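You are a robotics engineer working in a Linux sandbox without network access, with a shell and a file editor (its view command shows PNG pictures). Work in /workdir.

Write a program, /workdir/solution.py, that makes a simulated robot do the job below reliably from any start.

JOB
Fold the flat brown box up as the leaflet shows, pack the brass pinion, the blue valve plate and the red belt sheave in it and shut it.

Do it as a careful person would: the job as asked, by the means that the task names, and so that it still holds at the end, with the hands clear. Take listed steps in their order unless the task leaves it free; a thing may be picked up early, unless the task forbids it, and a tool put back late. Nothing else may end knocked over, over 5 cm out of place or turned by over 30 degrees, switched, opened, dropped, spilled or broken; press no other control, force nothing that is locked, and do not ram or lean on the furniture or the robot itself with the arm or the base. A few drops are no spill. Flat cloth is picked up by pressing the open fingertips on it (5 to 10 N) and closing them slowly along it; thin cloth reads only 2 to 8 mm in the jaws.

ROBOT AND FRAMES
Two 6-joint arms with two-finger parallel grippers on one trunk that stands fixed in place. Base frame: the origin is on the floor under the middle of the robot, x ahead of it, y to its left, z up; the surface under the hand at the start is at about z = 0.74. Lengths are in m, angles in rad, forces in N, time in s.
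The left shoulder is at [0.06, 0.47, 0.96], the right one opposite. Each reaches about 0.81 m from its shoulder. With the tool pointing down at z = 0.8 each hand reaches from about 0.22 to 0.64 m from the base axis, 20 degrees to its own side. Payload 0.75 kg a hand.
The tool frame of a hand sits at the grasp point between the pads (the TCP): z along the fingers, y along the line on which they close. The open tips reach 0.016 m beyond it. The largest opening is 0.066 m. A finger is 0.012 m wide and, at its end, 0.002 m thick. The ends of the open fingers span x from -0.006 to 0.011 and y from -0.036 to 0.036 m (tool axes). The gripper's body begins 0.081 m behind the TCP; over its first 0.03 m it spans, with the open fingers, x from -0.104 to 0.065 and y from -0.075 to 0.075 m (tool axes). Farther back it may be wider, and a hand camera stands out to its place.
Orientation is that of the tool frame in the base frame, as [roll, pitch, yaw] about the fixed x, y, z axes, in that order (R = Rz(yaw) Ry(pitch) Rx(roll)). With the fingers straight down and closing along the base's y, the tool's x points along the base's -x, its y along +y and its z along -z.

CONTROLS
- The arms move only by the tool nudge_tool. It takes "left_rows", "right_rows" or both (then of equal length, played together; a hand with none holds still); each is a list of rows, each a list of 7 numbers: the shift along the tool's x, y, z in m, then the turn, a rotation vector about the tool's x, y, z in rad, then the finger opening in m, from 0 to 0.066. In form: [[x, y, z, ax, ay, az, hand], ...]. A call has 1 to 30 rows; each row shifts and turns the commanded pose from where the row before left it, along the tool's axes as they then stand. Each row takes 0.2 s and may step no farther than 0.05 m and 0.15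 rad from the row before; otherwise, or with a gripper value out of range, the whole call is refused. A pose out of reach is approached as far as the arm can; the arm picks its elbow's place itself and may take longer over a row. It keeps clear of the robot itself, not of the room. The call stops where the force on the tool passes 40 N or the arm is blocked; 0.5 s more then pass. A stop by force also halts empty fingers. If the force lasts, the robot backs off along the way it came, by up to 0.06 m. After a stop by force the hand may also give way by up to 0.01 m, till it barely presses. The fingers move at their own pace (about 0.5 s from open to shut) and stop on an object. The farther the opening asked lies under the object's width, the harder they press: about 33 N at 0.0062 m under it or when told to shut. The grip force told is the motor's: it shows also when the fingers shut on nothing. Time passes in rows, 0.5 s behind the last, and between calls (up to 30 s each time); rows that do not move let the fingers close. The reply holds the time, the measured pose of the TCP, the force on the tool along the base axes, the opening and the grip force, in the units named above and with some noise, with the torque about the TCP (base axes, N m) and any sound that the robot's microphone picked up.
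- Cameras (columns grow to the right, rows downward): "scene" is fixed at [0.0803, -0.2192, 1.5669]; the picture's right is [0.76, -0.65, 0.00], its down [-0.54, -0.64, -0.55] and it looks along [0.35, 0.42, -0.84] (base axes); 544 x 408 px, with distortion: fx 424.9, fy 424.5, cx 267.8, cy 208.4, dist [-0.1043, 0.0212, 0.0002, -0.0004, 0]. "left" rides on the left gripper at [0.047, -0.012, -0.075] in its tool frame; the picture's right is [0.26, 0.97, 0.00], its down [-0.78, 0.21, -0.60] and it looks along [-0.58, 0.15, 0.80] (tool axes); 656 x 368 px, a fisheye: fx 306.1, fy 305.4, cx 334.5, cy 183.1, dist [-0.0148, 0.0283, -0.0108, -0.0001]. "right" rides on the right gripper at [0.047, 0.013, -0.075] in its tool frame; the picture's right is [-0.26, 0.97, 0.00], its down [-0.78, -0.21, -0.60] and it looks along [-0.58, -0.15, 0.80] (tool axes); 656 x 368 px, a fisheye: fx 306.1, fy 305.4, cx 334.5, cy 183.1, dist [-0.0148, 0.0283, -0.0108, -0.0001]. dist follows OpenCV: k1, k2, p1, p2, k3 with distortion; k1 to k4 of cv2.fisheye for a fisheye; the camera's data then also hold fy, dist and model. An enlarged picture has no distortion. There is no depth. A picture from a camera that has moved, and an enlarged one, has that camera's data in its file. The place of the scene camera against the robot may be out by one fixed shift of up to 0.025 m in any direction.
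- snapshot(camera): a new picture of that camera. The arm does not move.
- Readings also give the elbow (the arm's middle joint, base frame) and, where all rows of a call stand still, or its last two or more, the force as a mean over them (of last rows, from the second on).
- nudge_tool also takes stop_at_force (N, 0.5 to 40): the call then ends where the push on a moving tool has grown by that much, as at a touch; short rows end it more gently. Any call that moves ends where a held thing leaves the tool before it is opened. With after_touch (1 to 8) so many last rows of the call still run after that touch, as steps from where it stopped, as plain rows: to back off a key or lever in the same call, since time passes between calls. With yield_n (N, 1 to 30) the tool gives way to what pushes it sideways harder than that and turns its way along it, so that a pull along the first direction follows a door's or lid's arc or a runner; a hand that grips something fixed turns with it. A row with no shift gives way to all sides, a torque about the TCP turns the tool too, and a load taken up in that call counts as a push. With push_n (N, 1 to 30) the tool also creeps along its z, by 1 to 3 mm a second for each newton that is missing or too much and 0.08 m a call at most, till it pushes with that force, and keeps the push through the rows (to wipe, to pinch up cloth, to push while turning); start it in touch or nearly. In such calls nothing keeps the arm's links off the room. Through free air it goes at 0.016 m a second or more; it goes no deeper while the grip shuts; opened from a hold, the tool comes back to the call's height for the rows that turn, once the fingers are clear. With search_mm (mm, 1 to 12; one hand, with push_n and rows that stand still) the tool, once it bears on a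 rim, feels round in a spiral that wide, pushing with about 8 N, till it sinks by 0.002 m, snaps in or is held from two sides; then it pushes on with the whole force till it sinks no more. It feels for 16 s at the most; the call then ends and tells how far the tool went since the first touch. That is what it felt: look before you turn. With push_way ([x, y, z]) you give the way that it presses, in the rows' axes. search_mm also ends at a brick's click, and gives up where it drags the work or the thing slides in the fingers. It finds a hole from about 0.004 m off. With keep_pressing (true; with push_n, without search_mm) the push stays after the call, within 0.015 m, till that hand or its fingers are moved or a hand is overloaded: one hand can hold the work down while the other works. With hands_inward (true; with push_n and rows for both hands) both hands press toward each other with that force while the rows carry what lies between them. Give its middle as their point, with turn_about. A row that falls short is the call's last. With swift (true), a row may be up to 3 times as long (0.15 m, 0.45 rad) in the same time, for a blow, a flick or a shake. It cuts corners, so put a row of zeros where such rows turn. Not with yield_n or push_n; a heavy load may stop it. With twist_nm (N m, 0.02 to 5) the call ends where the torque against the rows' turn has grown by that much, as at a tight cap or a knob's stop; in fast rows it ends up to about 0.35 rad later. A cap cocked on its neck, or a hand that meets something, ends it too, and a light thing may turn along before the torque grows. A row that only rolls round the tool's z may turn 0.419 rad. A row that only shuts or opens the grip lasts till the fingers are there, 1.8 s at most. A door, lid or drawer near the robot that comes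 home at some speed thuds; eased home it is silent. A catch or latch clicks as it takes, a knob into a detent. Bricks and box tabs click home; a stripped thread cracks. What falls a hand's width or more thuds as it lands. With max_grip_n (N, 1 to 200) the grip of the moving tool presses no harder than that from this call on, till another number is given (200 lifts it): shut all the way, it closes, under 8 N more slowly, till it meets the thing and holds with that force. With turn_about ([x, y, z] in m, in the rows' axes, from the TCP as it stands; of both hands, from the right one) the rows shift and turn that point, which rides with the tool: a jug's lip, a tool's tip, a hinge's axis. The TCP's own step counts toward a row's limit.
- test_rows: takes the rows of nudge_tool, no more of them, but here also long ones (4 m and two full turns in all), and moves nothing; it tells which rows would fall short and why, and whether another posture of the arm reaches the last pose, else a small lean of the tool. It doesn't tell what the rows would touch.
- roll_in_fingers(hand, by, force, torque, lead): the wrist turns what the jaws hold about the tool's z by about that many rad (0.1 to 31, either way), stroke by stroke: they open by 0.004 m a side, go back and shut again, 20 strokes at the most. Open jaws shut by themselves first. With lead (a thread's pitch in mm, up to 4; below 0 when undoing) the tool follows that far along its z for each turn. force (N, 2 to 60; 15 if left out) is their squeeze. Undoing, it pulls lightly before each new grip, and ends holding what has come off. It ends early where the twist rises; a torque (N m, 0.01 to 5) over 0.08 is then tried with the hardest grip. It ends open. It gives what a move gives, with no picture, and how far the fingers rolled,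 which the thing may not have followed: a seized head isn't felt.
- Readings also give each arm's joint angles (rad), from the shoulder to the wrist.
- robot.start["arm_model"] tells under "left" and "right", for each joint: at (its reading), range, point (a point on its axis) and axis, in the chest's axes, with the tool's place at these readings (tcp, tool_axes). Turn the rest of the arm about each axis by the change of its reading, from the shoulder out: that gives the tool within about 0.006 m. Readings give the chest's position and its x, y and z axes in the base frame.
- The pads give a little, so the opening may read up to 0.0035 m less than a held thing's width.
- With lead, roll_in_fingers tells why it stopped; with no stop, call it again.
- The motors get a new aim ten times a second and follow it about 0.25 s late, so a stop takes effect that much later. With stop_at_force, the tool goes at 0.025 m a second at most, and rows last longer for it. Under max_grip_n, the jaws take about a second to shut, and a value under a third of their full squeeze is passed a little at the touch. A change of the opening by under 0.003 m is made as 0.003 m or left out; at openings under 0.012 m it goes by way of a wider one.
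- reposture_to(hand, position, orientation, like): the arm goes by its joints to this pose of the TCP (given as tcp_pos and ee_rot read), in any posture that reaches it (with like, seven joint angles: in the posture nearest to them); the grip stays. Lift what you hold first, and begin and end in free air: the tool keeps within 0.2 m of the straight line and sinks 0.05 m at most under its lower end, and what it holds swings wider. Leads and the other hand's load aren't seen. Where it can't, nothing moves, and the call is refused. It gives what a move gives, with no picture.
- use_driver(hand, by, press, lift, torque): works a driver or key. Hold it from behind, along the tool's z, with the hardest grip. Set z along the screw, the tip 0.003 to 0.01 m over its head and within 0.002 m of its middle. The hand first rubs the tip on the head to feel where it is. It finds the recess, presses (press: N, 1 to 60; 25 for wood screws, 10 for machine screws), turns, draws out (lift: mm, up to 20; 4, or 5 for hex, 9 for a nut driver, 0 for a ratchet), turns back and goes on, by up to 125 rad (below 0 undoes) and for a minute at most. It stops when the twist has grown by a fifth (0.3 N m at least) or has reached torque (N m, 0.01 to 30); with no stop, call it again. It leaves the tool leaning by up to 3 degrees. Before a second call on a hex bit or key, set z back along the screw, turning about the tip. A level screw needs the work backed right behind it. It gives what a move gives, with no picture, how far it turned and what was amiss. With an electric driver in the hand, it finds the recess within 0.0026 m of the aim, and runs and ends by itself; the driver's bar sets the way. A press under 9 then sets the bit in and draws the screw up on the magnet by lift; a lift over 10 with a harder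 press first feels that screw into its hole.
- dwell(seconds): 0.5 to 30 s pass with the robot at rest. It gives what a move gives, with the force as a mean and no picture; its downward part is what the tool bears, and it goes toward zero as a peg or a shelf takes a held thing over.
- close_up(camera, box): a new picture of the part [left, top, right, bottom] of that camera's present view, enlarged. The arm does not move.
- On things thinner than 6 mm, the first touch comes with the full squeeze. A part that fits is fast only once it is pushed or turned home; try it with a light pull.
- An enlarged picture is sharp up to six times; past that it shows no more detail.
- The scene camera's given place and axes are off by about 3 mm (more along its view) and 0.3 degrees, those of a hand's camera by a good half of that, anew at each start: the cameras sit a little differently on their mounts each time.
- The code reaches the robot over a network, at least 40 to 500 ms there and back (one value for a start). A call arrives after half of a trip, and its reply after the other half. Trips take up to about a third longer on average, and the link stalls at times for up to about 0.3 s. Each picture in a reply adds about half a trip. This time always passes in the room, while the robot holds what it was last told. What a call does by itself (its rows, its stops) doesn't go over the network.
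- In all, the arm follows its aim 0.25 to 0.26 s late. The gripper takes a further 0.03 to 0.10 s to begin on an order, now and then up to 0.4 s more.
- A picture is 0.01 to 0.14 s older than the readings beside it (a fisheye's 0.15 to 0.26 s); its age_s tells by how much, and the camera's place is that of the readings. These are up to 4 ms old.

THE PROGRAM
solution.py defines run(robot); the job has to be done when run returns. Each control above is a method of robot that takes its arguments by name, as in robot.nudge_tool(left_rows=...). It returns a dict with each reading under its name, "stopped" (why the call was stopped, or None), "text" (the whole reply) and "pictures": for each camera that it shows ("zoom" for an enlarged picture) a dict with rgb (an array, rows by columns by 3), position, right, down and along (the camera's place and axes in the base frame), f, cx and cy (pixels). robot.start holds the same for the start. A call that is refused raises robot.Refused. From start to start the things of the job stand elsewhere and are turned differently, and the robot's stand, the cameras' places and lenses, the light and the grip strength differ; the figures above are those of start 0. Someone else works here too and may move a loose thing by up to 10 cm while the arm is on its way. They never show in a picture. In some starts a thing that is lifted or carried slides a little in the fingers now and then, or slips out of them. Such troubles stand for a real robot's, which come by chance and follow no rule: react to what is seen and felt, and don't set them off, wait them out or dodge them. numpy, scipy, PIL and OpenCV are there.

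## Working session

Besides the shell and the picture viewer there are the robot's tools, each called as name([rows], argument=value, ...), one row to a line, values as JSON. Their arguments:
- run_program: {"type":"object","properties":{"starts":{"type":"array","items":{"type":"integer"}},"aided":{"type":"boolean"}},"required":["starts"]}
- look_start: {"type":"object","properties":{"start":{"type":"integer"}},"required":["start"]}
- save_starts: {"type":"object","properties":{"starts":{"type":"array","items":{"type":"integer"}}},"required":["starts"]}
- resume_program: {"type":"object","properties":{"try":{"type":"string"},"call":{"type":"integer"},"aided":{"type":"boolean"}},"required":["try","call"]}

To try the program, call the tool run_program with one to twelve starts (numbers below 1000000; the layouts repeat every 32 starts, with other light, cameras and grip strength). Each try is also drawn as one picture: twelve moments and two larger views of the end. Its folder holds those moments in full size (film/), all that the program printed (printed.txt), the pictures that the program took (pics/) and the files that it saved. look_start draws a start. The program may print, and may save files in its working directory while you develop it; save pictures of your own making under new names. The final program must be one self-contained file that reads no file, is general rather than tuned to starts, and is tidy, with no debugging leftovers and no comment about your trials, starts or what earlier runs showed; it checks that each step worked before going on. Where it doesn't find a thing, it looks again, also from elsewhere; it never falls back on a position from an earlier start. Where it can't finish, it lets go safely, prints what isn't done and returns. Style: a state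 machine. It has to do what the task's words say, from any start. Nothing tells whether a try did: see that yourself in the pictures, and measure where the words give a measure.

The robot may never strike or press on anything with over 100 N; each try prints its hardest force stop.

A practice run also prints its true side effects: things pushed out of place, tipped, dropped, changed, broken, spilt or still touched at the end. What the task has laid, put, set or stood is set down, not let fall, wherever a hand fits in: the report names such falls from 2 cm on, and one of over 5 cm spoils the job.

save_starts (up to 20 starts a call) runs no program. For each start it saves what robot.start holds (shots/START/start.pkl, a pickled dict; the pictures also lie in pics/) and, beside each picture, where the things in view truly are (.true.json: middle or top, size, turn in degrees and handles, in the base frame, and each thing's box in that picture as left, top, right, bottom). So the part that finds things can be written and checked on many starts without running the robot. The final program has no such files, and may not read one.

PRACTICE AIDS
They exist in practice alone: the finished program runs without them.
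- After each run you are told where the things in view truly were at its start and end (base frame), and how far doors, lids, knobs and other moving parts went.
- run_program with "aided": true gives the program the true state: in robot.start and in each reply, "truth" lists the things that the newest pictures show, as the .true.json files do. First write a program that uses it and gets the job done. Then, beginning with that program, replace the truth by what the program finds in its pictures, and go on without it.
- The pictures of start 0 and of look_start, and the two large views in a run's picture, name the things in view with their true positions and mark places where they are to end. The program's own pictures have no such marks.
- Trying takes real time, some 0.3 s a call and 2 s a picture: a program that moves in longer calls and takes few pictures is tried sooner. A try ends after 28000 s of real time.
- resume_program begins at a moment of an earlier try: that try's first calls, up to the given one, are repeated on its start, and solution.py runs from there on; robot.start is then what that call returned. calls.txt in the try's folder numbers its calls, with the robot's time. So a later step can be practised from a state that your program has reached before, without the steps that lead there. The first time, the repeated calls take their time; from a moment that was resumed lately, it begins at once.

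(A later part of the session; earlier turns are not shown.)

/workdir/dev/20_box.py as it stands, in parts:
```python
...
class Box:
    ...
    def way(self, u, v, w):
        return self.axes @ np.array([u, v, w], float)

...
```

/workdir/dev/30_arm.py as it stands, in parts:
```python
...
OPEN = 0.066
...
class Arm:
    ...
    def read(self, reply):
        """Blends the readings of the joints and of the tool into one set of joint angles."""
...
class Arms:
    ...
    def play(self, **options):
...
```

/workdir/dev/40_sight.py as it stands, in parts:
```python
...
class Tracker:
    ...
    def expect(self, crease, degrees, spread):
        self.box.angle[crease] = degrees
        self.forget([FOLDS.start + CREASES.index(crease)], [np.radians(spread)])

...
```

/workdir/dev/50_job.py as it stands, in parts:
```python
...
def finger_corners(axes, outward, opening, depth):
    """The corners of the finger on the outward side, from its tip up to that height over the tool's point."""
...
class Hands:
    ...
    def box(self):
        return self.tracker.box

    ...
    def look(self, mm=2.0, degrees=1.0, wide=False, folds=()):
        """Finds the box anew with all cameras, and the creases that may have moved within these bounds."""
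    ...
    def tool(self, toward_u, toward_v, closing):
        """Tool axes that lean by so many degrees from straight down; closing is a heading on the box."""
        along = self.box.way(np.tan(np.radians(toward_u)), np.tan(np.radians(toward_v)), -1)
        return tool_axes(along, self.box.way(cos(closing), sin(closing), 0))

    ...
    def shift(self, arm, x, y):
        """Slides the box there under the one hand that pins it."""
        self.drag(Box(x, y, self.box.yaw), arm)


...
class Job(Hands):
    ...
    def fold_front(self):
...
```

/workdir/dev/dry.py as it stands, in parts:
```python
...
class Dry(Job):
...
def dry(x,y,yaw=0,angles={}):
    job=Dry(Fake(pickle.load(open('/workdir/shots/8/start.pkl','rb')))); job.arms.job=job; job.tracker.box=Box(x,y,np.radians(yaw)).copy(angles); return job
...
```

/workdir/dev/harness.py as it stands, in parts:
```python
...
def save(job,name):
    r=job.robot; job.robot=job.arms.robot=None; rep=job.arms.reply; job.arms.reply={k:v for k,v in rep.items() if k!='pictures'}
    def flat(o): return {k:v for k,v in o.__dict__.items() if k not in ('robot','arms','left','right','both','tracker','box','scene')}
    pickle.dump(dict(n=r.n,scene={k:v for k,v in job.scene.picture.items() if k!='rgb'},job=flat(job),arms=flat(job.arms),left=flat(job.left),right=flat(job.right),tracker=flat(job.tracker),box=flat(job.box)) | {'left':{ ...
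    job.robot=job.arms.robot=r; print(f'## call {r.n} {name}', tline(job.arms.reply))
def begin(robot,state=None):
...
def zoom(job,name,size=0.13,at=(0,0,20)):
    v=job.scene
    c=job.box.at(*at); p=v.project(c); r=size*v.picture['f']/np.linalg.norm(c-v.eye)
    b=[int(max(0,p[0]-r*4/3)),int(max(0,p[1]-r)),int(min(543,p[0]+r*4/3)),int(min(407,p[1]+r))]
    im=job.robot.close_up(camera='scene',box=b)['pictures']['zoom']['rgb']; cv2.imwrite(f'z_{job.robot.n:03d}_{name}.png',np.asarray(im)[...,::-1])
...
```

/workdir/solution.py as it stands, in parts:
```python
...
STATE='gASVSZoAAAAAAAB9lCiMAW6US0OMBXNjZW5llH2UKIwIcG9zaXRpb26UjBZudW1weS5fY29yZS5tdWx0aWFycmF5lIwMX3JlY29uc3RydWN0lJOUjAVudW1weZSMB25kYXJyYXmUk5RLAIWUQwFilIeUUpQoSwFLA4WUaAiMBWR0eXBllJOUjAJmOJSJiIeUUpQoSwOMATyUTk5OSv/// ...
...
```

```bash
cd /workdir; cat dev/50_job.py; cat dev/harness.py dev/dbg.py dev/mk dev/out dev/dry.py dev/load.py
```

```text
# The job

DOWN = np.diag([-1.0, 1.0, -1.0])
SAFE = TABLE + 0.08


def finger_corners(axes, outward, opening, depth):
    """The corners of the finger on the outward side, from its tip up to that height over the tool's point."""
    side, corners = np.sign(axes[:, 1] @ outward), []
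    for a in (1, -1):
        for thickness, flare in ((0.0, 0.087), (0.0015, 0.42)):
            end, edge = axes @ [0.0055 * a, side * (opening / 2 + thickness), 0], axes @ [0.36 * a, side * flare, -1]
            corners += [end, end + edge * (depth - end[2]) / edge[2]]
    return np.array(corners)


class Hands:
    """Looking, travelling and the ways of handling card that all steps share."""

    def __init__(self, robot):
        self.robot, self.arms = robot, Arms(robot)
        self.left, self.right = self.arms.both
        self.tracker = Tracker(self.arms)
        self.scene = View(robot.start["pictures"]["scene"], "scene")

    @property
    def box(self):
        return self.tracker.box

    def view(self, arm):
        picture = self.robot.snapshot(camera=arm.name)["pictures"][arm.name]
        view = View(picture, arm.name, arm)
        view.correct(self.tracker.mount[arm.name])
        return view

    def overview(self, middle, size):
        """An enlarged picture of the scene camera round a point."""
        whole = self.scene
        whole.correct(self.tracker.mount["scene"])
        limits = np.array(whole.rgb.shape[1::-1]) - 1
        half = size * whole.picture["f"] / np.linalg.norm(middle - whole.eye) * np.array([4 / 3, 1])
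        half = np.minimum(half, limits / 2)
        centre = np.clip(whole.project(middle), half, limits - half)
        frame = [int(x) for x in (*(centre - half), *(centre + half))]
        view = View(self.robot.close_up(camera="scene", box=frame)["pictures"]["zoom"], "scene")
        view.correct(self.tracker.mount["scene"])
        return view

    def look(self, mm=2.0, degrees=1.0, wide=False, folds=()):
        """Finds the box anew with all cameras, and the creases that may have moved within these bounds."""
        self.arms.play()
        tracker = self.tracker
        tracker.loosen(mm, degrees)
        views = [self.overview(self.box.at(0, 50, 20), 0.22), self.view(self.left), self.view(self.right)]
        for crease, low, high in folds:
            angles = np.arange(low, high + 1, 3.0)
            scores = tracker.scan(views, crease, angles) - 1.0 * np.abs(angles - self.box.angle[crease])
            tracker.expect(crease, angles[scores.argmax()], 6)
            self.scanned(crease, angles, scores)
        return [tracker.update(view, wide) for view in views]

    def tool(self, toward_u, toward_v, closing):
        """Tool axes that lean by so many degrees from straight down; closing is a heading on the box."""
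        along = self.box.way(np.tan(np.radians(toward_u)), np.tan(np.radians(toward_v)), -1)
        return tool_axes(along, self.box.way(cos(closing), sin(closing), 0))

    @staticmethod
    def upright(arm, point, roll):
        """Tool axes that lean away from the shoulder no more than it takes to reach the point."""
        heading = np.arctan2(*(point - arm.shoulder)[1::-1])
        for lean in np.arange(0, 50, 0.5):
            axes = rz(heading) @ ry(-np.radians(lean)) @ DOWN @ rz(np.radians(roll))
            if np.linalg.norm(point - (HAND + TIP[2]) * axes[:, 2] - arm.shoulder) < 0.555:
                break
        return axes

    @staticmethod
    def rise(arm, height=SAFE):
        if arm.last.force.any():
            arm.line(force=np.zeros(3), rows=2)
        tip = arm.target[0]
        if tip[2] < height:
            arm.line([tip[0], tip[1], height], pace=0.025)

    def hover(self, arm, tip, axes, opening, height=SAFE):
        """Travels to a place over this one."""
        self.rise(arm, height)
        arm.swing(np.array([tip[0], tip[1], max(height, tip[2])]), axes, opening)

    @staticmethod
    def land(arm, tip, force):
        """Comes down until the lowest corner of the fingertips bears on the point's level."""
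        tip = tip + UP * 0.0055 * abs(arm.target[1][2, 0])
        if arm.target[0][2] > tip[2] + 0.02:
            arm.line(tip + 0.02 * UP, pace=0.025)
        arm.line(tip, pace=0.007)
        arm.line(force=-force * UP, rows=2 + int(force / 10))

    def pin(self, arm, u, v, axes, force=25.0):
        """Holds the card down with the shut fingertips."""
        self.hover(arm, self.box.at(u, v, 3), axes, 0.0)
        self.arms.level()
        self.land(arm, self.box.at(u, v, 2), force)

    def drag(self, goal, *arms):
        """Slides the box under the hands that pin it."""
        box = self.box
        spots = [box.local(arm.target[0]) for arm in arms]
        rows = 2 + int(max(np.linalg.norm(goal.at(*spot) - box.at(*spot)) for spot in spots) / 0.012)
        for arm, spot in zip(arms, spots):
            arm.line(force=arm.last.force + 0.35 * abs(arm.last.force[2]) * unit(goal.at(*spot) - box.at(*spot) + 1e-9))
        turn = wrap(goal.yaw - box.yaw)
        for share in np.arange(1, rows + 1) / rows:
            between = Box(*(box.origin + (goal.origin - box.origin) * share)[:2], box.yaw + turn * share)
            for arm, spot in zip(arms, spots):
                tip = between.at(*spot)
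                arm.line(tip, self.upright(arm, tip, -90 * arm.side) if len(arms) > 1 else None, pace=0.03)
        for arm in arms:
            arm.wait(1)
            arm.line(force=arm.last.force * UP)
        self.arms.play()
        box.axes = goal.axes
        box.origin = box.origin + np.mean([arm.pose[0] - box.at(*spot) for arm, spot in zip(arms, spots)], 0) * (1, 1, 0)

    def shift(self, arm, x, y):
        """Slides the box there under the one hand that pins it."""
        self.drag(Box(x, y, self.box.yaw), arm)


class Flap:
    """A panel whose neighbour lies flat, and the finger that works on it from outside."""

    def __init__(self, box, name, along, width, axes, opening):
        _, pivot, axis, _ = PANELS[name]
        self.name, self.width, self.axes, self.opening = name, width / 1000, axes, opening
        self.crease = box.at(*(np.array(pivot) + along * np.abs(axis)), 1.5)
        self.out = box.way(axis[1] * -1, axis[0], 0)
        self.finger = axes[:, 1] * np.sign(axes[:, 1] @ self.out) * opening / 2

    def spoke(self, degrees):
        return self.out * cos(degrees) + UP * sin(degrees)

    def tip(self, degrees, radius, under=HALF):
        """Where the tool is when its outer finger is at the panel's outer face."""
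        return self.crease + radius * self.spoke(degrees) - under * self.spoke(degrees + 90) - self.finger


class Job(Hands):
    def calibrate(self):
        for lean, spin, height in ((0, 0, 0.20), (40, -80, 0.10), (15, 80, 0.12), (45, 20, 0.09)):
            for arm in self.arms.both:
                axes = rz(-arm.side * (1.0 + lean / 80)) @ ry(-np.radians(lean)) @ DOWN @ rz(np.radians(spin))
                arm.swing(np.array([0.38, 0.08 + 0.14 * arm.side, TABLE + height]), axes)
            self.look(0, 0, wide=True)

    def place_blank(self, goal):
        for _ in range(4):
            if np.linalg.norm(self.box.origin - goal.origin) < 0.008 and abs(wrap(self.box.yaw - goal.yaw)) < 0.045:
                return
            for arm, v in ((self.left, 70), (self.right, -150)):
                self.hover(arm, self.box.at(0, v, 3), self.upright(arm, self.box.at(0, v, 3), -90 * arm.side), 0.0)
            self.arms.level()
            for arm, v in ((self.left, 70), (self.right, -150)):
                self.land(arm, self.box.at(0, v, 2), 18)
            self.arms.level()
            self.drag(goal, self.left, self.right)
            for arm in self.arms.both:
                self.rise(arm)
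            self.look(20, 10, wide=True)
        raise Trouble("the blank could not be slid into place")

    def raise_edge(self, arm, holder, flap, push, top=36):
        """Lifts a flat panel's edge by friction, far enough for it to stay off the table."""
        start = flap.tip(0, flap.width + 0.006)
        self.land(arm, start, 4)
        drop = arm.target[0] - start
        self.arms.level()
        held = holder.last.force
        holder.line(force=held + 0.5 * push * flap.out, rows=4)
        arm.line(flap.tip(0, flap.width) + drop, force=-push * flap.out - 5 * UP, rows=4)
        arm.wait(1)
        self.probe('pushed')
        for degrees in range(4, top + 1, 4):
            lift = min(1, degrees / 16) * 0.25 / flap.width
            arm.line(flap.tip(degrees, flap.width) + drop, force=lift * flap.spoke(degrees + 90) - push * flap.spoke(0.85 * degrees))
        arm.wait(1)
        self.probe('lifted')
        self.arms.level()
        holder.line(force=held, rows=2)
        arm.line(force=np.zeros(3), rows=2)
        arm.line(flap.tip(0, flap.width + 0.012) + (0.013 + flap.width * sin(top)) * UP, pace=0.015)
        self.tracker.expect(flap.name, 0.45 * top, 8)

    def bend(self, arm, flap, peak):
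        """Gets behind a raised panel, bends it past upright and waits for the crease to set."""
        now = self.box.angle[flap.name]
        drop = UP * 0.0055 * abs(flap.axes[2, 0])
        outside = flap.tip(0, flap.width + 0.010) + drop
        under = min(0.009, max(0.003, flap.width * sin(now)))
        arm.line(outside + 0.035 * UP, flap.axes, pace=0.025)
        arm.line(outside + UP * (flap.width * sin(now) - under), flap.axes, pace=0.012)
        arm.line(flap.tip(now, flap.width) + drop - under * UP, force=-8 * flap.out, rows=3)
        self.probe('under')
        for degrees in np.arange(now + 6, 61, 6):
            arm.line(flap.tip(degrees, flap.width) + drop - under * UP, force=5 * flap.spoke(degrees + 90) - 6 * cos(degrees) * flap.spoke(degrees))
        self.probe('60')
        for degrees in np.linspace(max(now, 66), peak, 15):
            arm.line(flap.tip(degrees, flap.width - 0.008) + drop * (degrees > 110),
                     force=(4 + 0.025 * degrees + 0.3 * max(0, degrees - 135)) * flap.spoke(degrees + 90))
        arm.wait(22)
        self.probe('peak')
        for degrees in np.linspace(peak - 10, 65, 7):
            arm.line(flap.tip(degrees, flap.width - 0.008), force=np.zeros(3))
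        self.tracker.expect(flap.name, 0.585 * peak, 6)

    def fold_side(self, name):
        sign = 1 if name == "far" else -1
        arm, holder = self.left, self.right

        def flap(v):
            return Flap(self.box, name + " side", v, 45, self.tool(-11 * sign, -22 if sign > 0 else -12, 180 + 10 * sign), OPEN)

        if sign < 0:
            self.hover(arm, self.box.at(0, 110, 0), flap(5).axes, OPEN)
        self.hover(arm, flap(5).tip(0, 0.054), flap(5).axes, OPEN)
        self.pin(holder, -40 if sign > 0 else 30, -20, self.tool(6, 32, 0))
        self.look()
        self.raise_edge(arm, holder, flap(5), 14)
        self.look(3, 2, folds=[(name + " side", 0, 40)])
        self.bend(arm, flap(50), 151)
        for ear in (" front ear", " back ear"):
            self.tracker.expect(name + ear, -20, 12)
        self.rise(arm)
        self.look(3, 2, folds=[(name + " side", 0, 120), (name + " front ear", -60, 30), (name + " back ear", -60, 30)])

    def fold_ear(self, arm, name, axes, peak):
        """Sweeps one fingertip round the corner with the ear before it; low at first, or the side would tip in."""
        side, (_, v), _, outline = PANELS[name]
        u, opening = PANELS[side][1][0], 0.036
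        radius = (max(abs(corner[1] - v) for corner in outline) - 15) / 1000

        def place(degrees, clear=0.0):
            along = self.box.way(-np.sign(u) * sin(degrees), np.sign(v) * cos(degrees), 0)
            inward = self.box.way(-np.sign(u) * cos(degrees), -np.sign(v) * sin(degrees), 0)
            height = np.interp(degrees, (60, 110), (13, 26))
            corners = finger_corners(axes, self.box.way(u, 0, 0), opening, (42 - height) / 1000)
            tip = self.box.at(u, v, height) + (radius - corners[::2].mean(0) @ along) * along
            return tip - (max(corners @ inward) + HALF + clear) * inward, inward

        first = min(self.box.angle[name], 60) - 8
        self.hover(arm, place(first, 0.005)[0], axes, opening)
        arm.line(place(first, 0.005)[0], pace=0.015)
        for degrees in np.linspace(first, peak, 20):
            tip, inward = place(degrees)
            arm.line(tip, force=np.interp(degrees, (first, first + 30, 150), (0, 1.5, 2.5)) * inward)
            if 40 < degrees < 50: self.probe('ear')
        arm.wait(12)
        self.probe('ear')
        for degrees in np.linspace(peak - 15, 70, 4):
            arm.line(place(degrees)[0], force=np.zeros(3))
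        self.rise(arm)
        self.tracker.expect(name, 0.55 * peak, 8)
        self.tracker.expect(side, self.box.angle[side] - 4, 5)

    def fold_ears(self, end):
        arm, holder = (self.left, self.right) if end == "back" else (self.right, self.left)
        if end == "back":
            spot, leans = (0, -35, self.tool(0, 32, 0)), {"far": (0, -24, 180), "near": (0, -20, 180)}
        else:
            spot, leans = (0, 35, self.tool(0, -30, 180)), {"far": (4, 32, 0), "near": (0, 22, 0)}
        self.hover(arm, self.box.at(0, 130 * arm.side, 0), self.tool(*leans["near"]), 0.036)
        self.pin(holder, *spot, 22)
        if end == "front":
            self.shift(holder, 0.385, 0.02)
        for side in ("near", "far"):
            self.look()
            name = f"{side} {end} ear"
            self.fold_ear(arm, name, self.tool(*leans[side]), 155)
            self.look(3, 2, folds=[(name, -45, 120)])

    def roll_over(self, arm):
        """The front finger raises the wall and rolls it over the ears; the rear finger keeps it upright."""
        box, now = self.box, self.box.angle["front wall"]

        def go(a, b, elevation, gap, push, **how):
            """Puts the front fingertip a mm inside the wall's crease and b mm over it."""
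            axes = self.tool(0, 90 - elevation, 90 * self.facing)
            centre = box.at(0, a - 76.5 - gap / 2 * sin(elevation), b + 1.5 - gap / 2 * cos(elevation))
            arm.line(centre, axes, gap / 1000, box.way(0, *push), **how)

        def edge(degrees):
            return -96 * cos(degrees) - 1.5 * sin(degrees) + 2, max(4, 96 * sin(degrees) - 13)

        go(-112, edge(now)[1] + 25, 60, 0, (0, 0))
        go(-112, edge(now)[1], 60, 0, (0, 0))
        go(*edge(now), 60, 0, (3, 0), rows=3)
        self.probe('under')
        for degrees in np.linspace(now + 6, 90, 12):
            go(*edge(degrees), 60, np.interp(degrees, (45, 90), (0, 38)), (3.5, 3 * cos(degrees)))
        self.probe('upright')
        for turn in range(10, 181, 10):
            radius = np.interp(turn, (0, 90, 180), (30, 27, 29))
            a = 6.7 * sin(turn / 2) + radius * sin(turn) - 1.5 * cos(turn)
            b = 45 + 6.7 * cos(turn / 2) + radius * cos(turn) + 1.5 * sin(turn)
            elevation = np.interp(turn, (80, 150), (60, 88))
            gap = 38 if turn < 90 else (a + 1.5) / sin(elevation)
            push = np.interp(turn, (0, 30), (4, 9))
            go(a, b, elevation, gap, (max(3, push * cos(turn)), -push * sin(turn)))
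            if turn % 30 == 0: self.probe(turn)
        arm.wait(4, 0.0)
        self.probe('pinched')
        arm.line(force=np.zeros(3), opening=0.03, rows=3)
        self.rise(arm)
        for crease in carried_by("inner wall"):
            self.tracker.expect(crease, 90, 3)

    def fold_front(self):
        arm, holder = self.right, self.left
        self.facing = 1
        flap = Flap(self.box, "front wall", 0, 96, self.tool(8, 16, 100 + 90 * (self.facing - 1)), OPEN)
        self.hover(arm, flap.tip(0, 0.105), flap.axes, OPEN)
        self.pin(holder, 0, 18, self.tool(0, -30, 180))
        self.look()
        self.raise_edge(arm, holder, Flap(self.box, "front wall", 0, 96, flap.axes, OPEN), 10, 44)
        self.look(3, 2, folds=[("front wall", 0, 45)])
        self.roll_over(arm)
        self.look(3, 2)


class Counted:
    def __init__(s, robot, n=0): s._r=robot; s.start=robot.start; s.Refused=robot.Refused; s.n=n
    def __getattr__(s, k):
        f=getattr(s._r,k)
        def g(**kw):
            s.n+=1; return f(**kw)
        return g
def save(job,name):
    r=job.robot; job.robot=job.arms.robot=None; rep=job.arms.reply; job.arms.reply={k:v for k,v in rep.items() if k!='pictures'}
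    def flat(o): return {k:v for k,v in o.__dict__.items() if k not in ('robot','arms','left','right','both','tracker','box','scene')}
    pickle.dump(dict(n=r.n,scene={k:v for k,v in job.scene.picture.items() if k!='rgb'},job=flat(job),arms=flat(job.arms),left=flat(job.left),right=flat(job.right),tracker=flat(job.tracker),box=flat(job.box)) | {'left':{**flat(job.left),'done':tuple(job.left.done)},'right':{**flat(job.right),'done':tuple(job.right.done)}},open(f'state_{r.n}_{name}.pkl','wb'))
    job.robot=job.arms.robot=r; print(f'## call {r.n} {name}', tline(job.arms.reply))
def begin(robot,state=None):
    C=Counted(robot)
    if state:
        import base64; S=pickle.loads(base64.b64decode(state)); C.n=S['n']
        C.start={**S['arms']['reply'],'pictures':{'scene':{**S['scene'],'rgb':np.zeros((408,544,3),np.uint8)} if 'scene' in S else C.snapshot(camera='scene')['pictures']['scene']}}
    job=Job(C)
    if state:
        for k,o in dict(job=job,arms=job.arms,left=job.left,right=job.right,tracker=job.tracker,box=job.box).items(): o.__dict__.update(S[k])
        for a in job.arms.both: a.done=Step(*a.done)
    return job
def rep(job,tag,*arms):
    print(tag,tline(job.arms.reply),*[f"| {a.name[0]} {np.round(job.box.local(a.pose[0]),1)} e{np.round(job.box.axes.T@(a.pose[0]-a.target[0])*1000,1)} F{np.round(job.box.axes.T@a.force).astype(int)} g{a.opening*1000:.1f}" for a in arms], job.arms.sounds)
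def zoom(job,name,size=0.13,at=(0,0,20)):
    v=job.scene
    c=job.box.at(*at); p=v.project(c); r=size*v.picture['f']/np.linalg.norm(c-v.eye)
    b=[int(max(0,p[0]-r*4/3)),int(max(0,p[1]-r)),int(min(543,p[0]+r*4/3)),int(min(407,p[1]+r))]
    im=job.robot.close_up(camera='scene',box=b)['pictures']['zoom']['rgb']; cv2.imwrite(f'z_{job.robot.n:03d}_{name}.png',np.asarray(im)[...,::-1])
def fin(p,ax,g=OPEN,s=1): return p+s*ax[:,1]*g/2
def est(job):
    b=job.box; return f"est {np.round(b.origin[:2],4)} y{np.degrees(b.yaw):.1f} "+' '.join(f"{SHORT[c]}={a:.0f}({job.tracker.doubt(c):.0f})" for c,a in b.angle.items() if abs(a)>=0.5)
def peek(job,*arms):
    for a in arms:
        v=job.view(a); n=job.tracker.update(v); draw(job.tracker,v,f'd_{job.robot.n:03d}_{a.name}.png'); print('look',a.name,n,est(job))
def err(job):
    r=job.last_truth; B=truth(r).get('flat brown box'); b=job.box
    s=f"t={r['clock']:.0f} "
    if B: s+=f"d{np.round((b.origin[:2]-B['centre'][:2])*1000).astype(int)} dy{np.degrees(b.yaw)-B['yaw']:.1f} @{B['centre'][:2]}{B['yaw']:.0f}"+(f" TILT{B['tilt']}" if B['tilt'] else '')
    else: s+=f"est@{np.round(b.origin[:2],3)}{np.degrees(b.yaw):.0f}"
    T=job.true_angle
    for c,a in b.angle.items():
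        t=T.get(c,0)
        if abs(a)>=1 or abs(t)>=1:
            x=f" {SHORT[c]}={t:.0f}/{a:.0f}"+(f"({job.tracker.doubt(c):.0f})" if job.tracker.doubt(c)>2.5 else '')
            if job.said.get(c)!=x: s+=x
            job.said[c]=x
    return s
_look=Hands.look; _update=Tracker.update
def look(self,*a,**k):
    self.views=[]
    def upd(tr,view,*a,**k): self.views.append(view); return _update(tr,view,*a,**k)
    Tracker.update=upd; n=_look(self,*a,**k); Tracker.update=_update
    ims=[draw(self.tracker,v) for v in self.views]; ims=[cv2.resize(i,(int(i.shape[1]*500/i.shape[0]),500),interpolation=cv2.INTER_AREA) for i in ims]
    cv2.imwrite(f'd_{self.robot.n:03d}.jpg',np.hstack(ims)[...,::-1]); del self.views
    self.last_truth=self.robot.seen; self.true_angle=self.robot.angles; self.__dict__.setdefault('said',{})
    print(f'look {self.robot.n}',n,err(self)); del self.last_truth; return n
Hands.look=look
def _getattr(s,k):
    f=getattr(s._r,k)
    def g(**kw):
        s.n+=1; r=f(**kw); s.angles.update(true_angles(r))
        if 'flat brown box' in truth(r): s.seen['truth']=r['truth']
        if 'clock' in r: s.seen['clock']=r['clock']
        if 'heard' in r['text'] or 'ound:' in r['text'] or 'icrophone' in r['text']: print('   SOUND',s.n,[l[:150] for l in r['text'].splitlines() if 'heard' in l or 'ound:' in l or 'icrophone' in l])
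        return r
    return g
Counted.__getattr__=_getattr; Counted.angles={}; Counted.seen={}
def seed(job):
    B=truth(job.robot.start)['flat brown box']; job.tracker.box=Box(*B['centre'][:2],np.radians(B['yaw'])); job.tracker.loosen(12,2)
def seed(job):
    job.tracker.box=job.tracker.search(View(job.robot.start['pictures']['scene'],'scene'))[0]; job.tracker.loosen(30,4)
def probe(self,tag):
    if PROBE and (PROBE is True or tag in PROBE): self.arms.play(); rep(self,tag,*self.arms.both)
Hands.probe=probe; PROBE=False
def scanned(self,c,a,s):
    if SCAN: print('   scan',SHORT[c],'best',a[s.argmax()],(s-s.max()).astype(int)[::2].tolist())
Hands.scanned=scanned; SCAN=True
def felt(job,arm,off=np.zeros(3)):
    tip,ax,J=arm.chain(arm.q); F=arm.force; M=np.array(job.arms.reply[arm.name+'_torque'])
    tau=J.T@np.r_[F,M+np.cross(-ax@TIP,F)]
    Jc=J[:3]+np.cross(J[3:].T,off).T; sg=np.array([0.35,3.4,1.7,0.12,0.13,0.125])
    A=Jc.T/sg[:,None]; f=np.linalg.lstsq(A,tau/sg,rcond=None)[0]
    return f"felt{np.round(job.box.axes.T@f,1)} res{np.round((tau-Jc.T@f)/sg,1)} way{np.round(arm.way).astype(int)} dq{np.round((arm.q-arm.done.q)*1000).astype(int)}"


import pickle
np.set_printoptions(precision=3, suppress=True, linewidth=200)
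TN = {'far side':'right side','near side':'left side','far front ear':'right front ear','near front ear':'left front ear','far back ear':'right back ear','near back ear':'left back ear','far wing':'right lid wing','near wing':'left lid wing','flap':'lid flap'}
SHORT = dict(zip(CREASES,'fS nS fFE nFE fBE nBE FW WT IW BW L fW nW FL'.split()))
def truth(r): return {t['name'].replace('flat brown box ',''):t for t in r.get('truth',[])}
def true_angles(r):
    T=truth(r); return {c:T[TN.get(c,c)]['now'] for c in CREASES if TN.get(c,c) in T}
def tline(r,all=False):
    B=truth(r).get('flat brown box',{})
    return f"t={r['clock']:.0f} {B.get('centre')} y{B.get('yaw')} t{B.get('tilt')} "+' '.join(f"{SHORT[c]}={a:.0f}" for c,a in true_angles(r).items() if all or abs(a)>=0.5)
def draw(tr,view,name=None):
    im=np.ascontiguousarray(view.picture['rgb']).copy(); im=cv2.resize(im,None,fx=2,fy=2,interpolation=cv2.INTER_CUBIC)
    _,_,px,_,_=tr.outline(view)
    for p in px: cv2.circle(im,tuple(np.int32(np.clip((p*2+0.5)*4,-1e5,1e5))),4,(255,0,0),-1,cv2.LINE_AA,2)
    if name: cv2.imwrite(name,im[...,::-1])
    return im
#!/bin/bash
# dev/mk [state.pkl] < experiment
cd /workdir; (cat dev/[1-8]*.py dev/dbg.py dev/harness.py; if [ -n "$1" ]; then echo "STATE='$(base64 -w0 $1)'"; else echo STATE=None; fi; cat -) > solution.py; python3 -m py_compile solution.py
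#!/bin/bash
cat $(ls -d /workdir/runs/* | tail -1)/printed.txt | grep -v '^  File\|^    \|^Traceback' | cut -c1-${1:-260}
# offline walk-through with clearance figures
exec(open('/workdir/dev/load.py').read())
import pickle
class Dry(Job):
    verbose=True
    def look(self,*a,**k): self.arms.play(); return [99]*3
def _play(self,**o):
    import inspect
    who=[f.function for f in inspect.stack()[1:4] if f.function not in ('look','<module>')]
    if not any(a.steps for a in self.both): self.sounds=''; return
    n=max(len(a.steps) for a in self.both); self.level(); box=self.job.box
    gap=(1e9,0); body={a.name:(1e9,'') for a in self.both}; q3={a.name:9 for a in self.both}; q5=dict(q3); dq=dict.fromkeys(q3,0); xm=dict(q3); xx=dict.fromkeys(q3,0); last=None
    for i,st in enumerate(zip(*[a.steps for a in self.both])):
        if last is not None and all(np.allclose(s.q,l.q) for s,l in zip(st,last)): continue
        C=[]
        for k,(a,s) in enumerate(zip(self.both,st)):
            c=cloud(*a.place(s.q),s.opening); C.append(np.vstack(c)[::3]); P=c[2][::2]
            g={SHORT.get(k,k):v for k,v in panel_gap(box,P[P[:,2]<TABLE+0.26]).items()} if (P[:,2]<TABLE+0.26).any() else {}; g['table']=(P[:,2].min()-TABLE)*1000
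            m=min(g,key=g.get); body[a.name]=min(body[a.name],(g[m],f'{m}@{i}'))
            q3[a.name]=min(q3[a.name],s.q[2]); q5[a.name]=min(q5[a.name],abs(s.q[4])); low=C[-1][C[-1][:,2]<0.875]
            if len(low): xm[a.name]=min(xm[a.name],low[:,0].min()); xx[a.name]=max(xx[a.name],low[:,0].max())
            if last is not None: dq[a.name]=max(dq[a.name],np.abs(s.q-last[k].q).max())
        gap=min(gap,(cKDTree(C[0]).query(C[1])[0].min()*1000,i)); last=st
    print(f"{'/'.join(who[:2]):28s} n={n:3d} gap={gap[0]:.0f}@{gap[1]} "+' | '.join(f"{a.name[0]}: body {body[a.name][0]:.0f} {body[a.name][1]} q3 {q3[a.name]:.2f} q5 {q5[a.name]:.2f} dq {dq[a.name]:.2f} x {xm[a.name]:.2f}..{xx[a.name]:.2f} q456 {np.round(a.steps[-1].q[3:],1)}" for a in self.both))
    for a in self.both: a.done=a.steps[-1]; a.q=a.done.q.copy(); a.opening=a.done.opening; a.steps=[]
    self.sounds=''
Arms.play=_play
def dry(x,y,yaw=0,angles={}):
    job=Dry(Fake(pickle.load(open('/workdir/shots/8/start.pkl','rb')))); job.arms.job=job; job.tracker.box=Box(x,y,np.radians(yaw)).copy(angles); return job
Dry.probe=lambda s,t:None
import glob,sys,json
sys.path.insert(0,'/workdir/dev')
for f in sorted(glob.glob('/workdir/dev/[1-8]*.py'))+['/workdir/dev/dbg.py']: exec(compile(open(f).read(),f,'exec'))
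from PIL import Image
from mont import mont
class Fake:
    def __init__(s,start): s.start=start
exec(open('/workdir/dev/geo.py').read())
```

```bash
cd /workdir; ls runs/042_start8 runs/042_start8/* | head -60; cat dev/geo.py; tail -5 runs/042_start8/calls.txt | cut -c1-200
```

```text
runs/042_start8/calls.txt
runs/042_start8/d_072.jpg
runs/042_start8/d_078.jpg
runs/042_start8/d_081.jpg
runs/042_start8/d_087.jpg
runs/042_start8/d_092.jpg
runs/042_start8/d_098.jpg
runs/042_start8/d_101.jpg
runs/042_start8/d_107.jpg
runs/042_start8/film.png
runs/042_start8/printed.txt
runs/042_start8/solution.py
runs/042_start8/state_107_ears.pkl
runs/042_start8/state_87_back.pkl

runs/042_start8:
calls.txt
d_072.jpg
d_078.jpg
d_081.jpg
d_087.jpg
d_092.jpg
d_098.jpg
d_101.jpg
d_107.jpg
film
film.png
pics
printed.txt
solution.py
state_107_ears.pkl
state_87_back.pkl

runs/042_start8/film:
00_97s.png
01_105s.png
02_113s.png
03_123s.png
04_131s.png
05_139s.png
06_162s.png
07_171s.png
08_180s.png
09_192s.png
10_204s.png
11_213s.png

runs/042_start8/pics:
091_right.json
091_right.png
095_zoom.json
095_zoom.png
096_left.json
096_left.png
097_right.json
097_right.png
102_zoom.json
102_zoom.png
103_left.json
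103_left.png
# offline clearance model of the gripper (tool frame, mm, origin at the TCP)
from scipy.spatial import cKDTree
def _box(x0,x1,y0,y1,z0,z1,s=5):
    g=[np.linspace(a,b,max(2,int(abs(b-a)/s)+1)) for a,b in ((x0,x1),(y0,y1),(z0,z1))]
    P=np.stack(np.meshgrid(*g,indexing='ij'),-1).reshape(-1,3)
    m=np.zeros(len(P),bool)
    for k in range(3): m|=(P[:,k]==g[k][0])|(P[:,k]==g[k][-1])
    return P[m]
def _finger():
    out=[]
    for z in np.r_[np.arange(16,-20,-2.),np.arange(-20,-80,-4.)]:
        d=16-z; hw=min(30,5.5+d*24.5/68); y0=min(d*0.087,6); y1=min(1.5+d*0.424,32)
        for x in np.linspace(2.5-hw,2.5+hw,max(4,int(hw))): out+=[(x,y0,z),(x,y1,z)]
        for y in np.linspace(y0,y1,max(2,int((y1-y0)/3))): out+=[(2.5-hw,y,z),(2.5+hw,y,z)]
    return np.array(out)
FINGER=_finger()
BODY=np.vstack([_box(-32,32,-75,75,-103,-78),_box(38,66,-28,28,-105,-68),_box(-115,-65,-22,22,-125,-80),_box(-70,-30,-12,12,-125,-100),_box(-32,32,-32,32,-200,-103)])
def cloud(tip,axes,opening):
    g=opening*500
    F=[FINGER+(0,g,0),(FINGER+(0,g,0))*(1,-1,1)]
    return [tip+(P/1000-TIP)@axes.T for P in (F[0],F[1],BODY)]
def panel_gap(box,P,names=None):
    out={}
    for name in names or NAMES:
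        axes,shift=box.frame(name); q=(P-shift)@axes*1000
        poly=np.array(PANELS[name][3],float); a=poly; b=np.roll(poly,-1,0); e=b-a
        t=np.clip(((q[:,None,:2]-a)*e).sum(2)/(e*e).sum(1),0,1); d=np.linalg.norm(q[:,None,:2]-a-t[...,None]*e,axis=2).min(1)
        c=((a[:,1]>q[:,1:2])!=(b[:,1]>q[:,1:2]))&(q[:,0:1]<e[:,0]*(q[:,1:2]-a[:,1])/(e[:,1]+1e-12)+a[:,0]); d[c.sum(1)%2==1]=0
        out[name]=np.where(d>0,np.hypot(d,np.maximum(abs(q[:,2])-1.5,0)),abs(q[:,2])-1.5).min()
    return out
def clear(box,tip,axes,opening,lim=12):
    s=[]
    for tag,P in zip(('f+','f-','body'),cloud(tip,axes,opening)):
        g={SHORT.get(k,k):v for k,v in panel_gap(box,P).items()}; g['table']=(P[:,2].min()-TABLE)*1000
        s+=[f'{tag}:{k}={v:.0f}' for k,v in g.items() if v<lim]
    return ' '.join(s)
def apart(a,b):
    return cKDTree(np.vstack(cloud(*a))).query(np.vstack(cloud(*b)))[0].min()*1000
103 209.2 s nudge_tool
104 211.4 s nudge_tool
105 211.8 s close_up
106 212.3 s snapshot
107 212.8 s snapshot
```

View /workdir/start0/pics/000_scene.png

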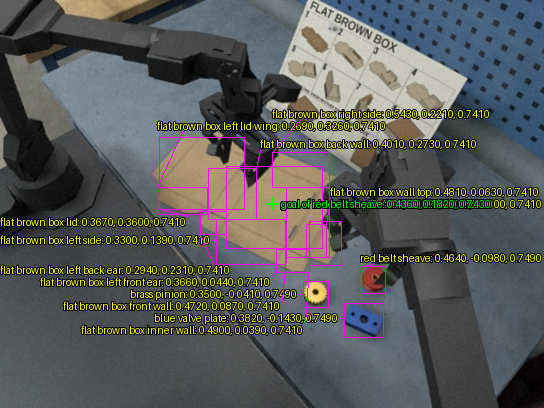

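View /workdir/runs/042_start8/d_107.jpg

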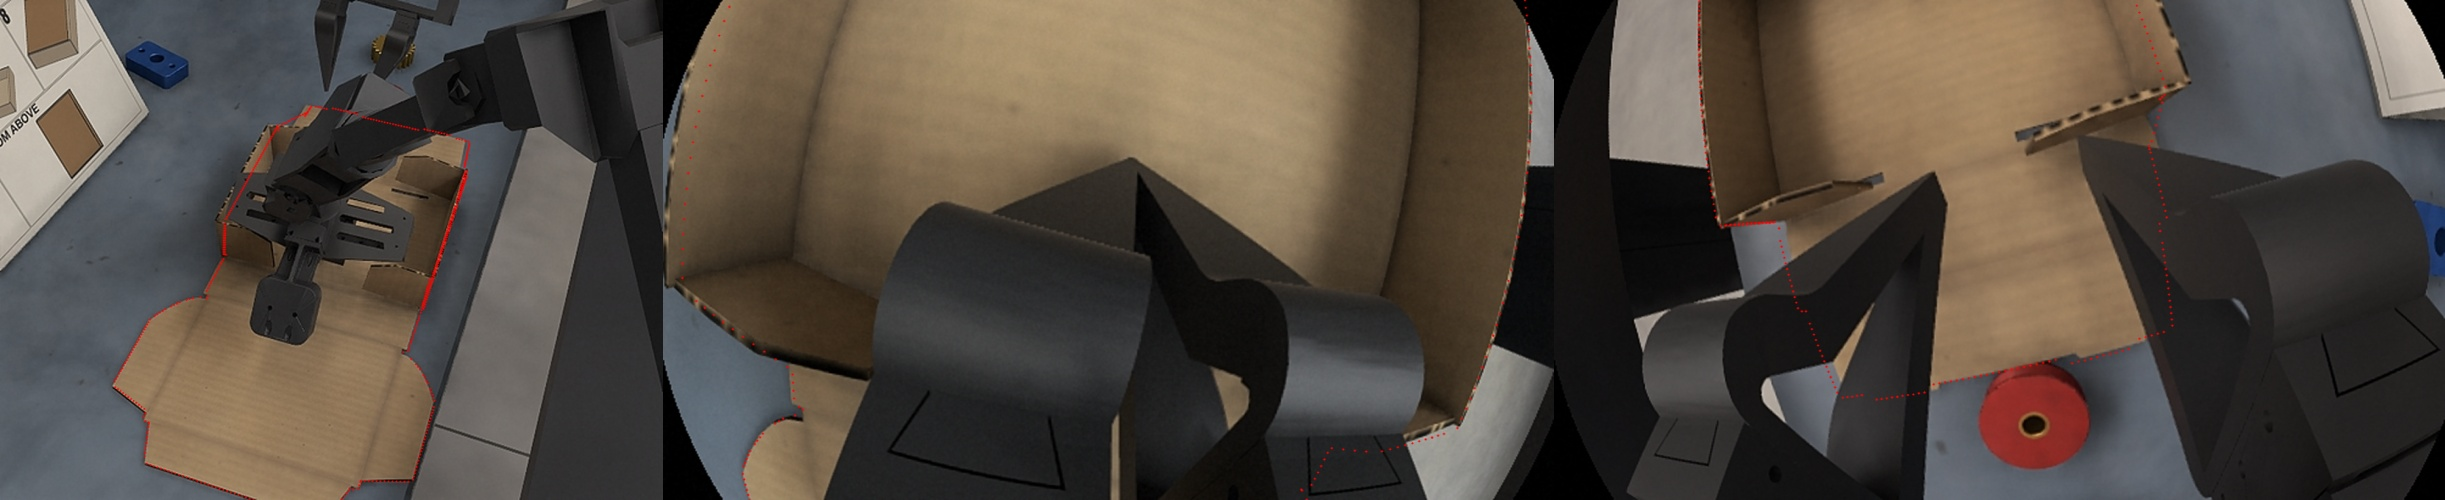

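```bash
cd /workdir; sed -i 's/self.tool(8, 16, 100 + 90 \* (self.facing - 1))/self.tool(8, 16, 80)/; s/self.pin(holder, 0, 18, self.tool(0, -30, 180))/self.pin(holder, 0, 40, self.tool(0, -32, 180))/; s/(80, 150), (60, 88))/(80, 150), (60, 82))/' dev/50_job.py
python3 - <<'E'
exec(open('/workdir/dev/dry.py').read())
j=dry(0.385,0.055,0,{'far side':85,'near side':85,'far front ear':85,'near front ear':85,'far back ear':85,'near back ear':85})
Dry.probe=lambda s,t:s.arms.play()
j.fold_front()
ax=j.tool(8,16,80); print(np.round(finger_corners(ax,j.box.way(0,-1,0),OPEN,0.003)[::2]*1000,1))
E
```

```text
fold_front                   n= 27 gap=104@10 l: body 25 L@22 q3 1.19 q5 0.52 dq 0.07 x 0.31..0.46 q456 [-1.   0.5 -1.4] | r: body 133 nFE@10 q3 1.56 q5 0.67 dq 0.15 x 0.34..0.41 q456 [0.2 0.7 0.9]
<lambda>/raise_edge          n= 12 gap=124@10 l: body 25 L@0 q3 1.82 q5 0.52 dq 0.00 x 0.31..0.46 q456 [-1.   0.5 -1.4] | r: body 71 nFE@10 q3 1.69 q5 0.51 dq 0.06 x 0.31..0.49 q456 [0.2 0.5 0.8]
<lambda>/raise_edge          n= 12 gap=107@10 l: body 25 L@0 q3 1.82 q5 0.52 dq 0.00 x 0.31..0.46 q456 [-1.   0.5 -1.4] | r: body 76 nFE@0 q3 1.57 q5 0.53 dq 0.02 x 0.31..0.49 q456 [0.1 0.7 0.9]
fold_front                   n=  5 gap=107@0 l: body 25 L@0 q3 1.82 q5 0.52 dq 0.00 x 0.31..0.46 q456 [-1.   0.5 -1.4] | r: body 113 IW@0 q3 1.57 q5 0.69 dq 0.05 x 0.34..0.41 q456 [0.1 0.7 0.9]
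<lambda>/roll_over           n=  9 gap=172@0 l: body 25 L@0 q3 1.82 q5 0.52 dq 0.00 x 0.31..0.46 q456 [-1.   0.5 -1.4] | r: body 69 table@6 q3 1.77 q5 0.54 dq 0.25 x 0.32..0.50 q456 [ 0.9  0.5 -0.1]
<lambda>/roll_over           n= 12 gap=108@11 l: body 25 L@0 q3 1.82 q5 0.52 dq 0.00 x 0.31..0.46 q456 [-1.   0.5 -1.4] | r: body 79 table@0 q3 1.60 q5 0.56 dq 0.04 x 0.32..0.50 q456 [0.6 0.7 0.3]
<lambda>/roll_over           n=  3 gap=94@2 l: body 25 L@0 q3 1.82 q5 0.52 dq 0.00 x 0.31..0.46 q456 [-1.   0.5 -1.4] | r: body 84 IW@2 q3 1.55 q5 0.66 dq 0.02 x 0.32..0.42 q456 [0.6 0.7 0.4]
<lambda>/roll_over           n=  3 gap=83@2 l: body 25 L@0 q3 1.82 q5 0.52 dq 0.00 x 0.31..0.46 q456 [-1.   0.5 -1.4] | r: body 71 IW@2 q3 1.50 q5 0.65 dq 0.02 x 0.32..0.50 q456 [0.6 0.7 0.4]
<lambda>/roll_over           n=  3 gap=78@2 l: body 25 L@0 q3 1.82 q5 0.52 dq 0.00 x 0.31..0.46 q456 [-1.   0.5 -1.4] | r: body 60 IW@1 q3 1.44 q5 0.64 dq 0.10 x 0.32..0.50 q456 [0.5 0.7 0.5]
<lambda>/roll_over           n=  3 gap=60@2 l: body 25 L@0 q3 1.82 q5 0.52 dq 0.00 x 0.31..0.46 q456 [-1.   0.5 -1.4] | r: body 64 IW@0 q3 1.30 q5 0.72 dq 0.08 x 0.32..0.50 q456 [0.3 0.8 0.7]
<lambda>/roll_over           n=  3 gap=39@2 l: body 25 L@0 q3 1.82 q5 0.52 dq 0.00 x 0.31..0.46 q456 [-1.   0.5 -1.4] | r: body 63 nFE@2 q3 1.14 q5 0.89 dq 0.07 x 0.32..0.50 q456 [0.1 1.  0.9]
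<lambda>/roll_over           n=  3 gap=40@0 l: body 25 L@0 q3 1.82 q5 0.52 dq 0.00 x 0.31..0.46 q456 [-1.   0.5 -1.4] | r: body 58 nFE@2 q3 1.15 q5 0.99 dq 0.01 x 0.32..0.50 q456 [0.1 1.  0.9]
<lambda>/roll_over           n=  4 gap=44@0 l: body 25 L@0 q3 1.82 q5 0.52 dq 0.00 x 0.31..0.46 q456 [-1.   0.5 -1.4] | r: body 58 nFE@0 q3 1.18 q5 0.99 dq 0.00 x 0.32..0.50 q456 [0.1 1.  0.9]
fold_front                   n=  6 gap=44@0 l: body 25 L@0 q3 1.82 q5 0.52 dq 0.00 x 0.31..0.46 q456 [-1.   0.5 -1.4] | r: body 58 FW@0 q3 1.14 q5 0.99 dq 0.05 x 0.32..0.50 q456 [0.1 1.1 0.9]
[[-10.  -30.3 -10.1]
 [-10.2 -31.7 -10.5]
 [  0.8 -32.2  -9.1]
 [  0.5 -33.6  -9.6]]
```

```bash
cd /workdir; dev/mk runs/042_start8/state_107_ears.pkl <<'E'
PROBE=True
def run(robot):
    j=begin(robot,STATE)
    for s in ('far','near'):
        j.tracker.expect(s+' side',83,5)
        for e in ('front','back'): j.tracker.expect(f'{s} {e} ear',86,4)
    j.shift(j.left,0.385,0.055); j.look(5,3); save(j,'pre')
    try: j.fold_front()
    finally:
        zoom(j,'front'); save(j,'front')
E
```

```text
(no output)
```

resume_program(try="042_start8", call=107, aided=true)

```text
start 8: the program ran to its end; ended at 256 s after 28 calls; force stops 0; side effects: sb box is still touched; picture: runs/043_start8/film.png
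truly, at the start (base frame, m): flat brown box middle [0.468, 0.15, 0.741], turned 29.0 degrees; brass pinion middle [0.416, -0.27, 0.749], turned 176.0 degrees; flat brown box inside top [0.467, 0.151, 0.743], turned 29.0 degrees; blue valve plate middle [0.653, -0.144, 0.749], turned 161.0 degrees; red belt sheave middle [0.4, -0.167, 0.749], turned -12.0 degrees; flat brown box left front ear middle [0.418, 0.005, 0.741], turned to -0.0 degrees (shut 90.0, open 0.0); flat brown box left side middle [0.368, 0.094, 0.741], turned to 0.0 degrees (shut 90.0, open 0.0); flat brown box left back ear middle [0.32, 0.18, 0.741], turned to 0.0 degrees (shut 90.0, open 0.0); flat brown box back wall middle [0.419, 0.236, 0.741], turned to -0.0 degrees (shut 90.0, open 0.0); flat brown box inner wall middle [0.542, 0.018, 0.741], turned to 0.0 degrees (shut 90.0, open 0.0); flat brown box left lid wing middle [0.281, 0.27, 0.741], turned to 0.0 degrees (shut 90.0, open 0.0); flat brown box wall top middle [0.529, 0.041, 0.741], turned to -0.0 degrees (shut 90.0, open 0.0); flat brown box front wall middle [0.517, 0.063, 0.741], turned to -0.0 degrees (shut 90.0, open 0.0); flat brown box lid middle [0.373, 0.318, 0.741], turned to 0.0 degrees (shut 90.0, open 0.0); flat brown box right side middle [0.567, 0.206, 0.741], turned to 0.0 degrees (shut 90.0, open 0.0); flat brown box right back ear middle [0.519, 0.292, 0.741], turned to 0.0 degrees (shut 90.0, open 0.0)
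truly, at the end (base frame, m): flat brown box middle [0.384, 0.05, 0.741], turned 2.0 degrees; brass pinion middle [0.416, -0.27, 0.749], turned 176.0 degrees; flat brown box inside top [0.384, 0.052, 0.743], turned 2.0 degrees; blue valve plate middle [0.653, -0.144, 0.749], turned 161.0 degrees; red belt sheave middle [0.4, -0.172, 0.749], turned -9.0 degrees; flat brown box back wall middle [0.38, 0.149, 0.742], turned to 0.0 degrees (shut 90.0, open 0.0); flat brown box left back ear middle [0.312, 0.122, 0.768], turned to 86.3 degrees (shut 90.0, open 0.0); flat brown box right back ear middle [0.451, 0.129, 0.767], turned to 84.1 degrees (shut 90.0, open 0.0); flat brown box right front ear middle [0.454, -0.023, 0.768], turned to 83.4 degrees (shut 90.0, open 0.0); flat brown box left front ear middle [0.321, -0.026, 0.768], turned to 88.8 degrees (shut 90.0, open 0.0); flat brown box front wall middle [0.388, -0.049, 0.742], turned to 0.2 degrees (shut 90.0, open 0.0); flat brown box wall top middle [0.389, -0.075, 0.742], turned to 3.2 degrees (shut 90.0, open 0.0); flat brown box left side middle [0.289, 0.046, 0.764], turned to 81.3 degrees (shut 90.0, open 0.0); flat brown box right side middle [0.479, 0.054, 0.764], turned to 82.0 degrees (shut 90.0, open 0.0); flat brown box inner wall middle [0.39, -0.1, 0.743], turned to -1.4 degrees (shut 90.0, open 0.0); flat brown box lid middle [0.376, 0.243, 0.742], turned to -0.0 degrees (shut 90.0, open 0.0)
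truly, parts that move: flat brown box left front ear turns from 90 (shut) to 0 (open) degrees: -0 at the start, -25.1 to 158.5 on the way, 88.8 at the end; flat brown box left side turns from 90 (shut) to 0 (open) degrees: 0 at the start, 0 to 88.1 on the way, 81.3 at the end; flat brown box left back ear turns from 90 (shut) to 0 (open) degrees: 0 at the start, -25.1 to 154.5 on the way, 86.3 at the end; flat brown box back wall turns from 90 (shut) to 0 (open) degrees: -0 at the start, -0 to 0.1 on the way, 0 at the end; flat brown box inner wall turns from 90 (shut) to 0 (open) degrees: 0 at the start, -1.4 to 0.1 on the way, -1.4 at the end; flat brown box left lid wing turns from 90 (shut) to 0 (open) degrees: 0 at the start, 0 to 0 on the way, 0 at the end; flat brown box wall top turns from 90 (shut) to 0 (open) degrees: -0 at the start, -0.1 to 3.2 on the way, 3.2 at the end; flat brown box front wall turns from 90 (shut) to 0 (open) degrees: -0 at the start, -0 to 0.2 on the way, 0.2 at the end
  10.3] e[-1.3 -0.3  0.2] F[ -4 -15  11] g66.0 
lifted t=231 [0.384, 0.05, 0.741] y2.0 t0 fS=82 nS=81 fFE=83 nFE=89 fBE=84 nBE=86 WT=3 IW=-1 | l [-1.3 38.7  4.8] e[-0.4 -2.  -0.1] F[ 2  2 23] g0.0 | r [-10.7 -92.8  79.4] e[-15.4  22.7   2.2] F[-4 -6  0] g66.0 
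   scan FW best 3.0 [-33, -270, -815, -1702, -2988, -4654, -6474, -8461]
look 121 [365, 62, 140] t=233 d[2 2] dy0.4 @[0.384, 0.05]2 FW=0/1 WT=3/0 IW=-1/0
under t=238 [0.384, 0.05, 0.741] y2.0 t0 fS=82 nS=81 fFE=83 nFE=89 fBE=84 nBE=86 WT=3 IW=-1 | l [-1.1 38.7  4.5] e[-0.5 -1.5 -0.3] F[ 1 -1 25] g0.0 | r [  -4.  -162.2    7.9] e[-4.   8.3  2.4] F[-5 -4  3] g0.0 
upright t=241 [0.384, 0.05, 0.741] y2.0 t0 fS=82 nS=81 fFE=83 nFE=89 fBE=84 nBE=86 WT=3 IW=-1 | l [-1.1 38.7  4.5] e[-0.5 -1.5 -0.3] F[ 1 -2 24] g0.0 | r [ -5.3 -85.3  76.4] e[-5.3  7.2  1.4] F[-6 -7  1] g37.5 
30 t=242 [0.384, 0.05, 0.741] y2.0 t0 fS=82 nS=81 fFE=83 nFE=89 fBE=84 nBE=86 WT=3 IW=-1 | l [-1.1 38.7  4.5] e[-0.5 -1.5 -0.3] F[ 1 -2 25] g0.0 | r [-15.3 -64.3  65.8] e[-15.3  13.7  -3.5] F[-5 -7  2] g37.5 
60 t=244 [0.384, 0.05, 0.741] y2.0 t0 fS=82 nS=81 fFE=83 nFE=89 fBE=84 nBE=86 WT=3 IW=-1 | l [-1.1 38.7  4.5] e[-0.5 -1.5 -0.3] F[ 1 -1 24] g0.0 | r [-10.8 -62.4  46.8] e[-10.8   3.7 -11.3] F[-6 -6  1] g37.5 
90 t=245 [0.384, 0.05, 0.741] y2.0 t0 fS=82 nS=81 fFE=83 nFE=89 fBE=84 nBE=86 WT=3 IW=-1 | l [-1.1 38.7  4.5] e[-0.5 -1.5 -0.3] F[ 1 -1 25] g0.0 | r [-10.1 -60.6  31.6] e[-10.1   0.8 -12.7] F[-7 -7  3] g37.5 
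120 t=247 [0.384, 0.05, 0.741] y2.0 t0 fS=82 nS=81 fFE=83 nFE=89 fBE=84 nBE=86 WT=3 IW=-1 | l [-1.1 38.6  4.6] e[-0.5 -1.5 -0.3] F[ 1 -1 25] g0.0 | r [-10.5 -60.1  21.2] e[-10.5   1.9 -11.1] F[-6 -8  2] g34.5 
150 t=248 [0.384, 0.05, 0.741] y2.0 t0 fS=82 nS=81 fFE=83 nFE=89 fBE=84 nBE=86 WT=3 IW=-1 | l [-1.1 38.6  4.6] e[-0.5 -1.5 -0.3] F[ 1 -1 24] g0.0 | r [ -8.  -61.5  16.5] e[-8.   4.8 -6.3] F[-8 -9  2] g23.5 
180 t=250 [0.384, 0.05, 0.741] y2.0 t0 fS=82 nS=81 fFE=83 nFE=89 fBE=84 nBE=86 WT=3 IW=-1 | l [-1.1 38.6  4.6] e[-0.5 -1.5 -0.3] F[ 1 -1 24] g0.0 | r [ -6.7 -66.   15.9] e[-6.7  7.2 -0.9] F[ 9 10 -3] g9.5 
pinched t=251 [0.384, 0.05, 0.741] y2.0 t0 fS=82 nS=81 fFE=83 nFE=89 fBE=84 nBE=86 WT=3 IW=-1 | l [-1.1 38.6  4.6] e[-0.5 -1.5 -0.3] F[ 0  0 24] g0.0 | r [ -7.4 -66.1  16. ] e[-7.4  7.  -0.8] F[ 7  9 -4] g0.0 
look 134 [344, 66, 36] t=254 d[1 2] dy0.4 @[0.384, 0.05]2 nFE=89/84 FW=0/92 WT=3/90(3) IW=-1/90(3)
## call 135 front t=254 [0.384, 0.05, 0.741] y2.0 t0 fS=82 nS=81 fFE=83 nFE=89 fBE=84 nBE=86 WT=3 IW=-1
```

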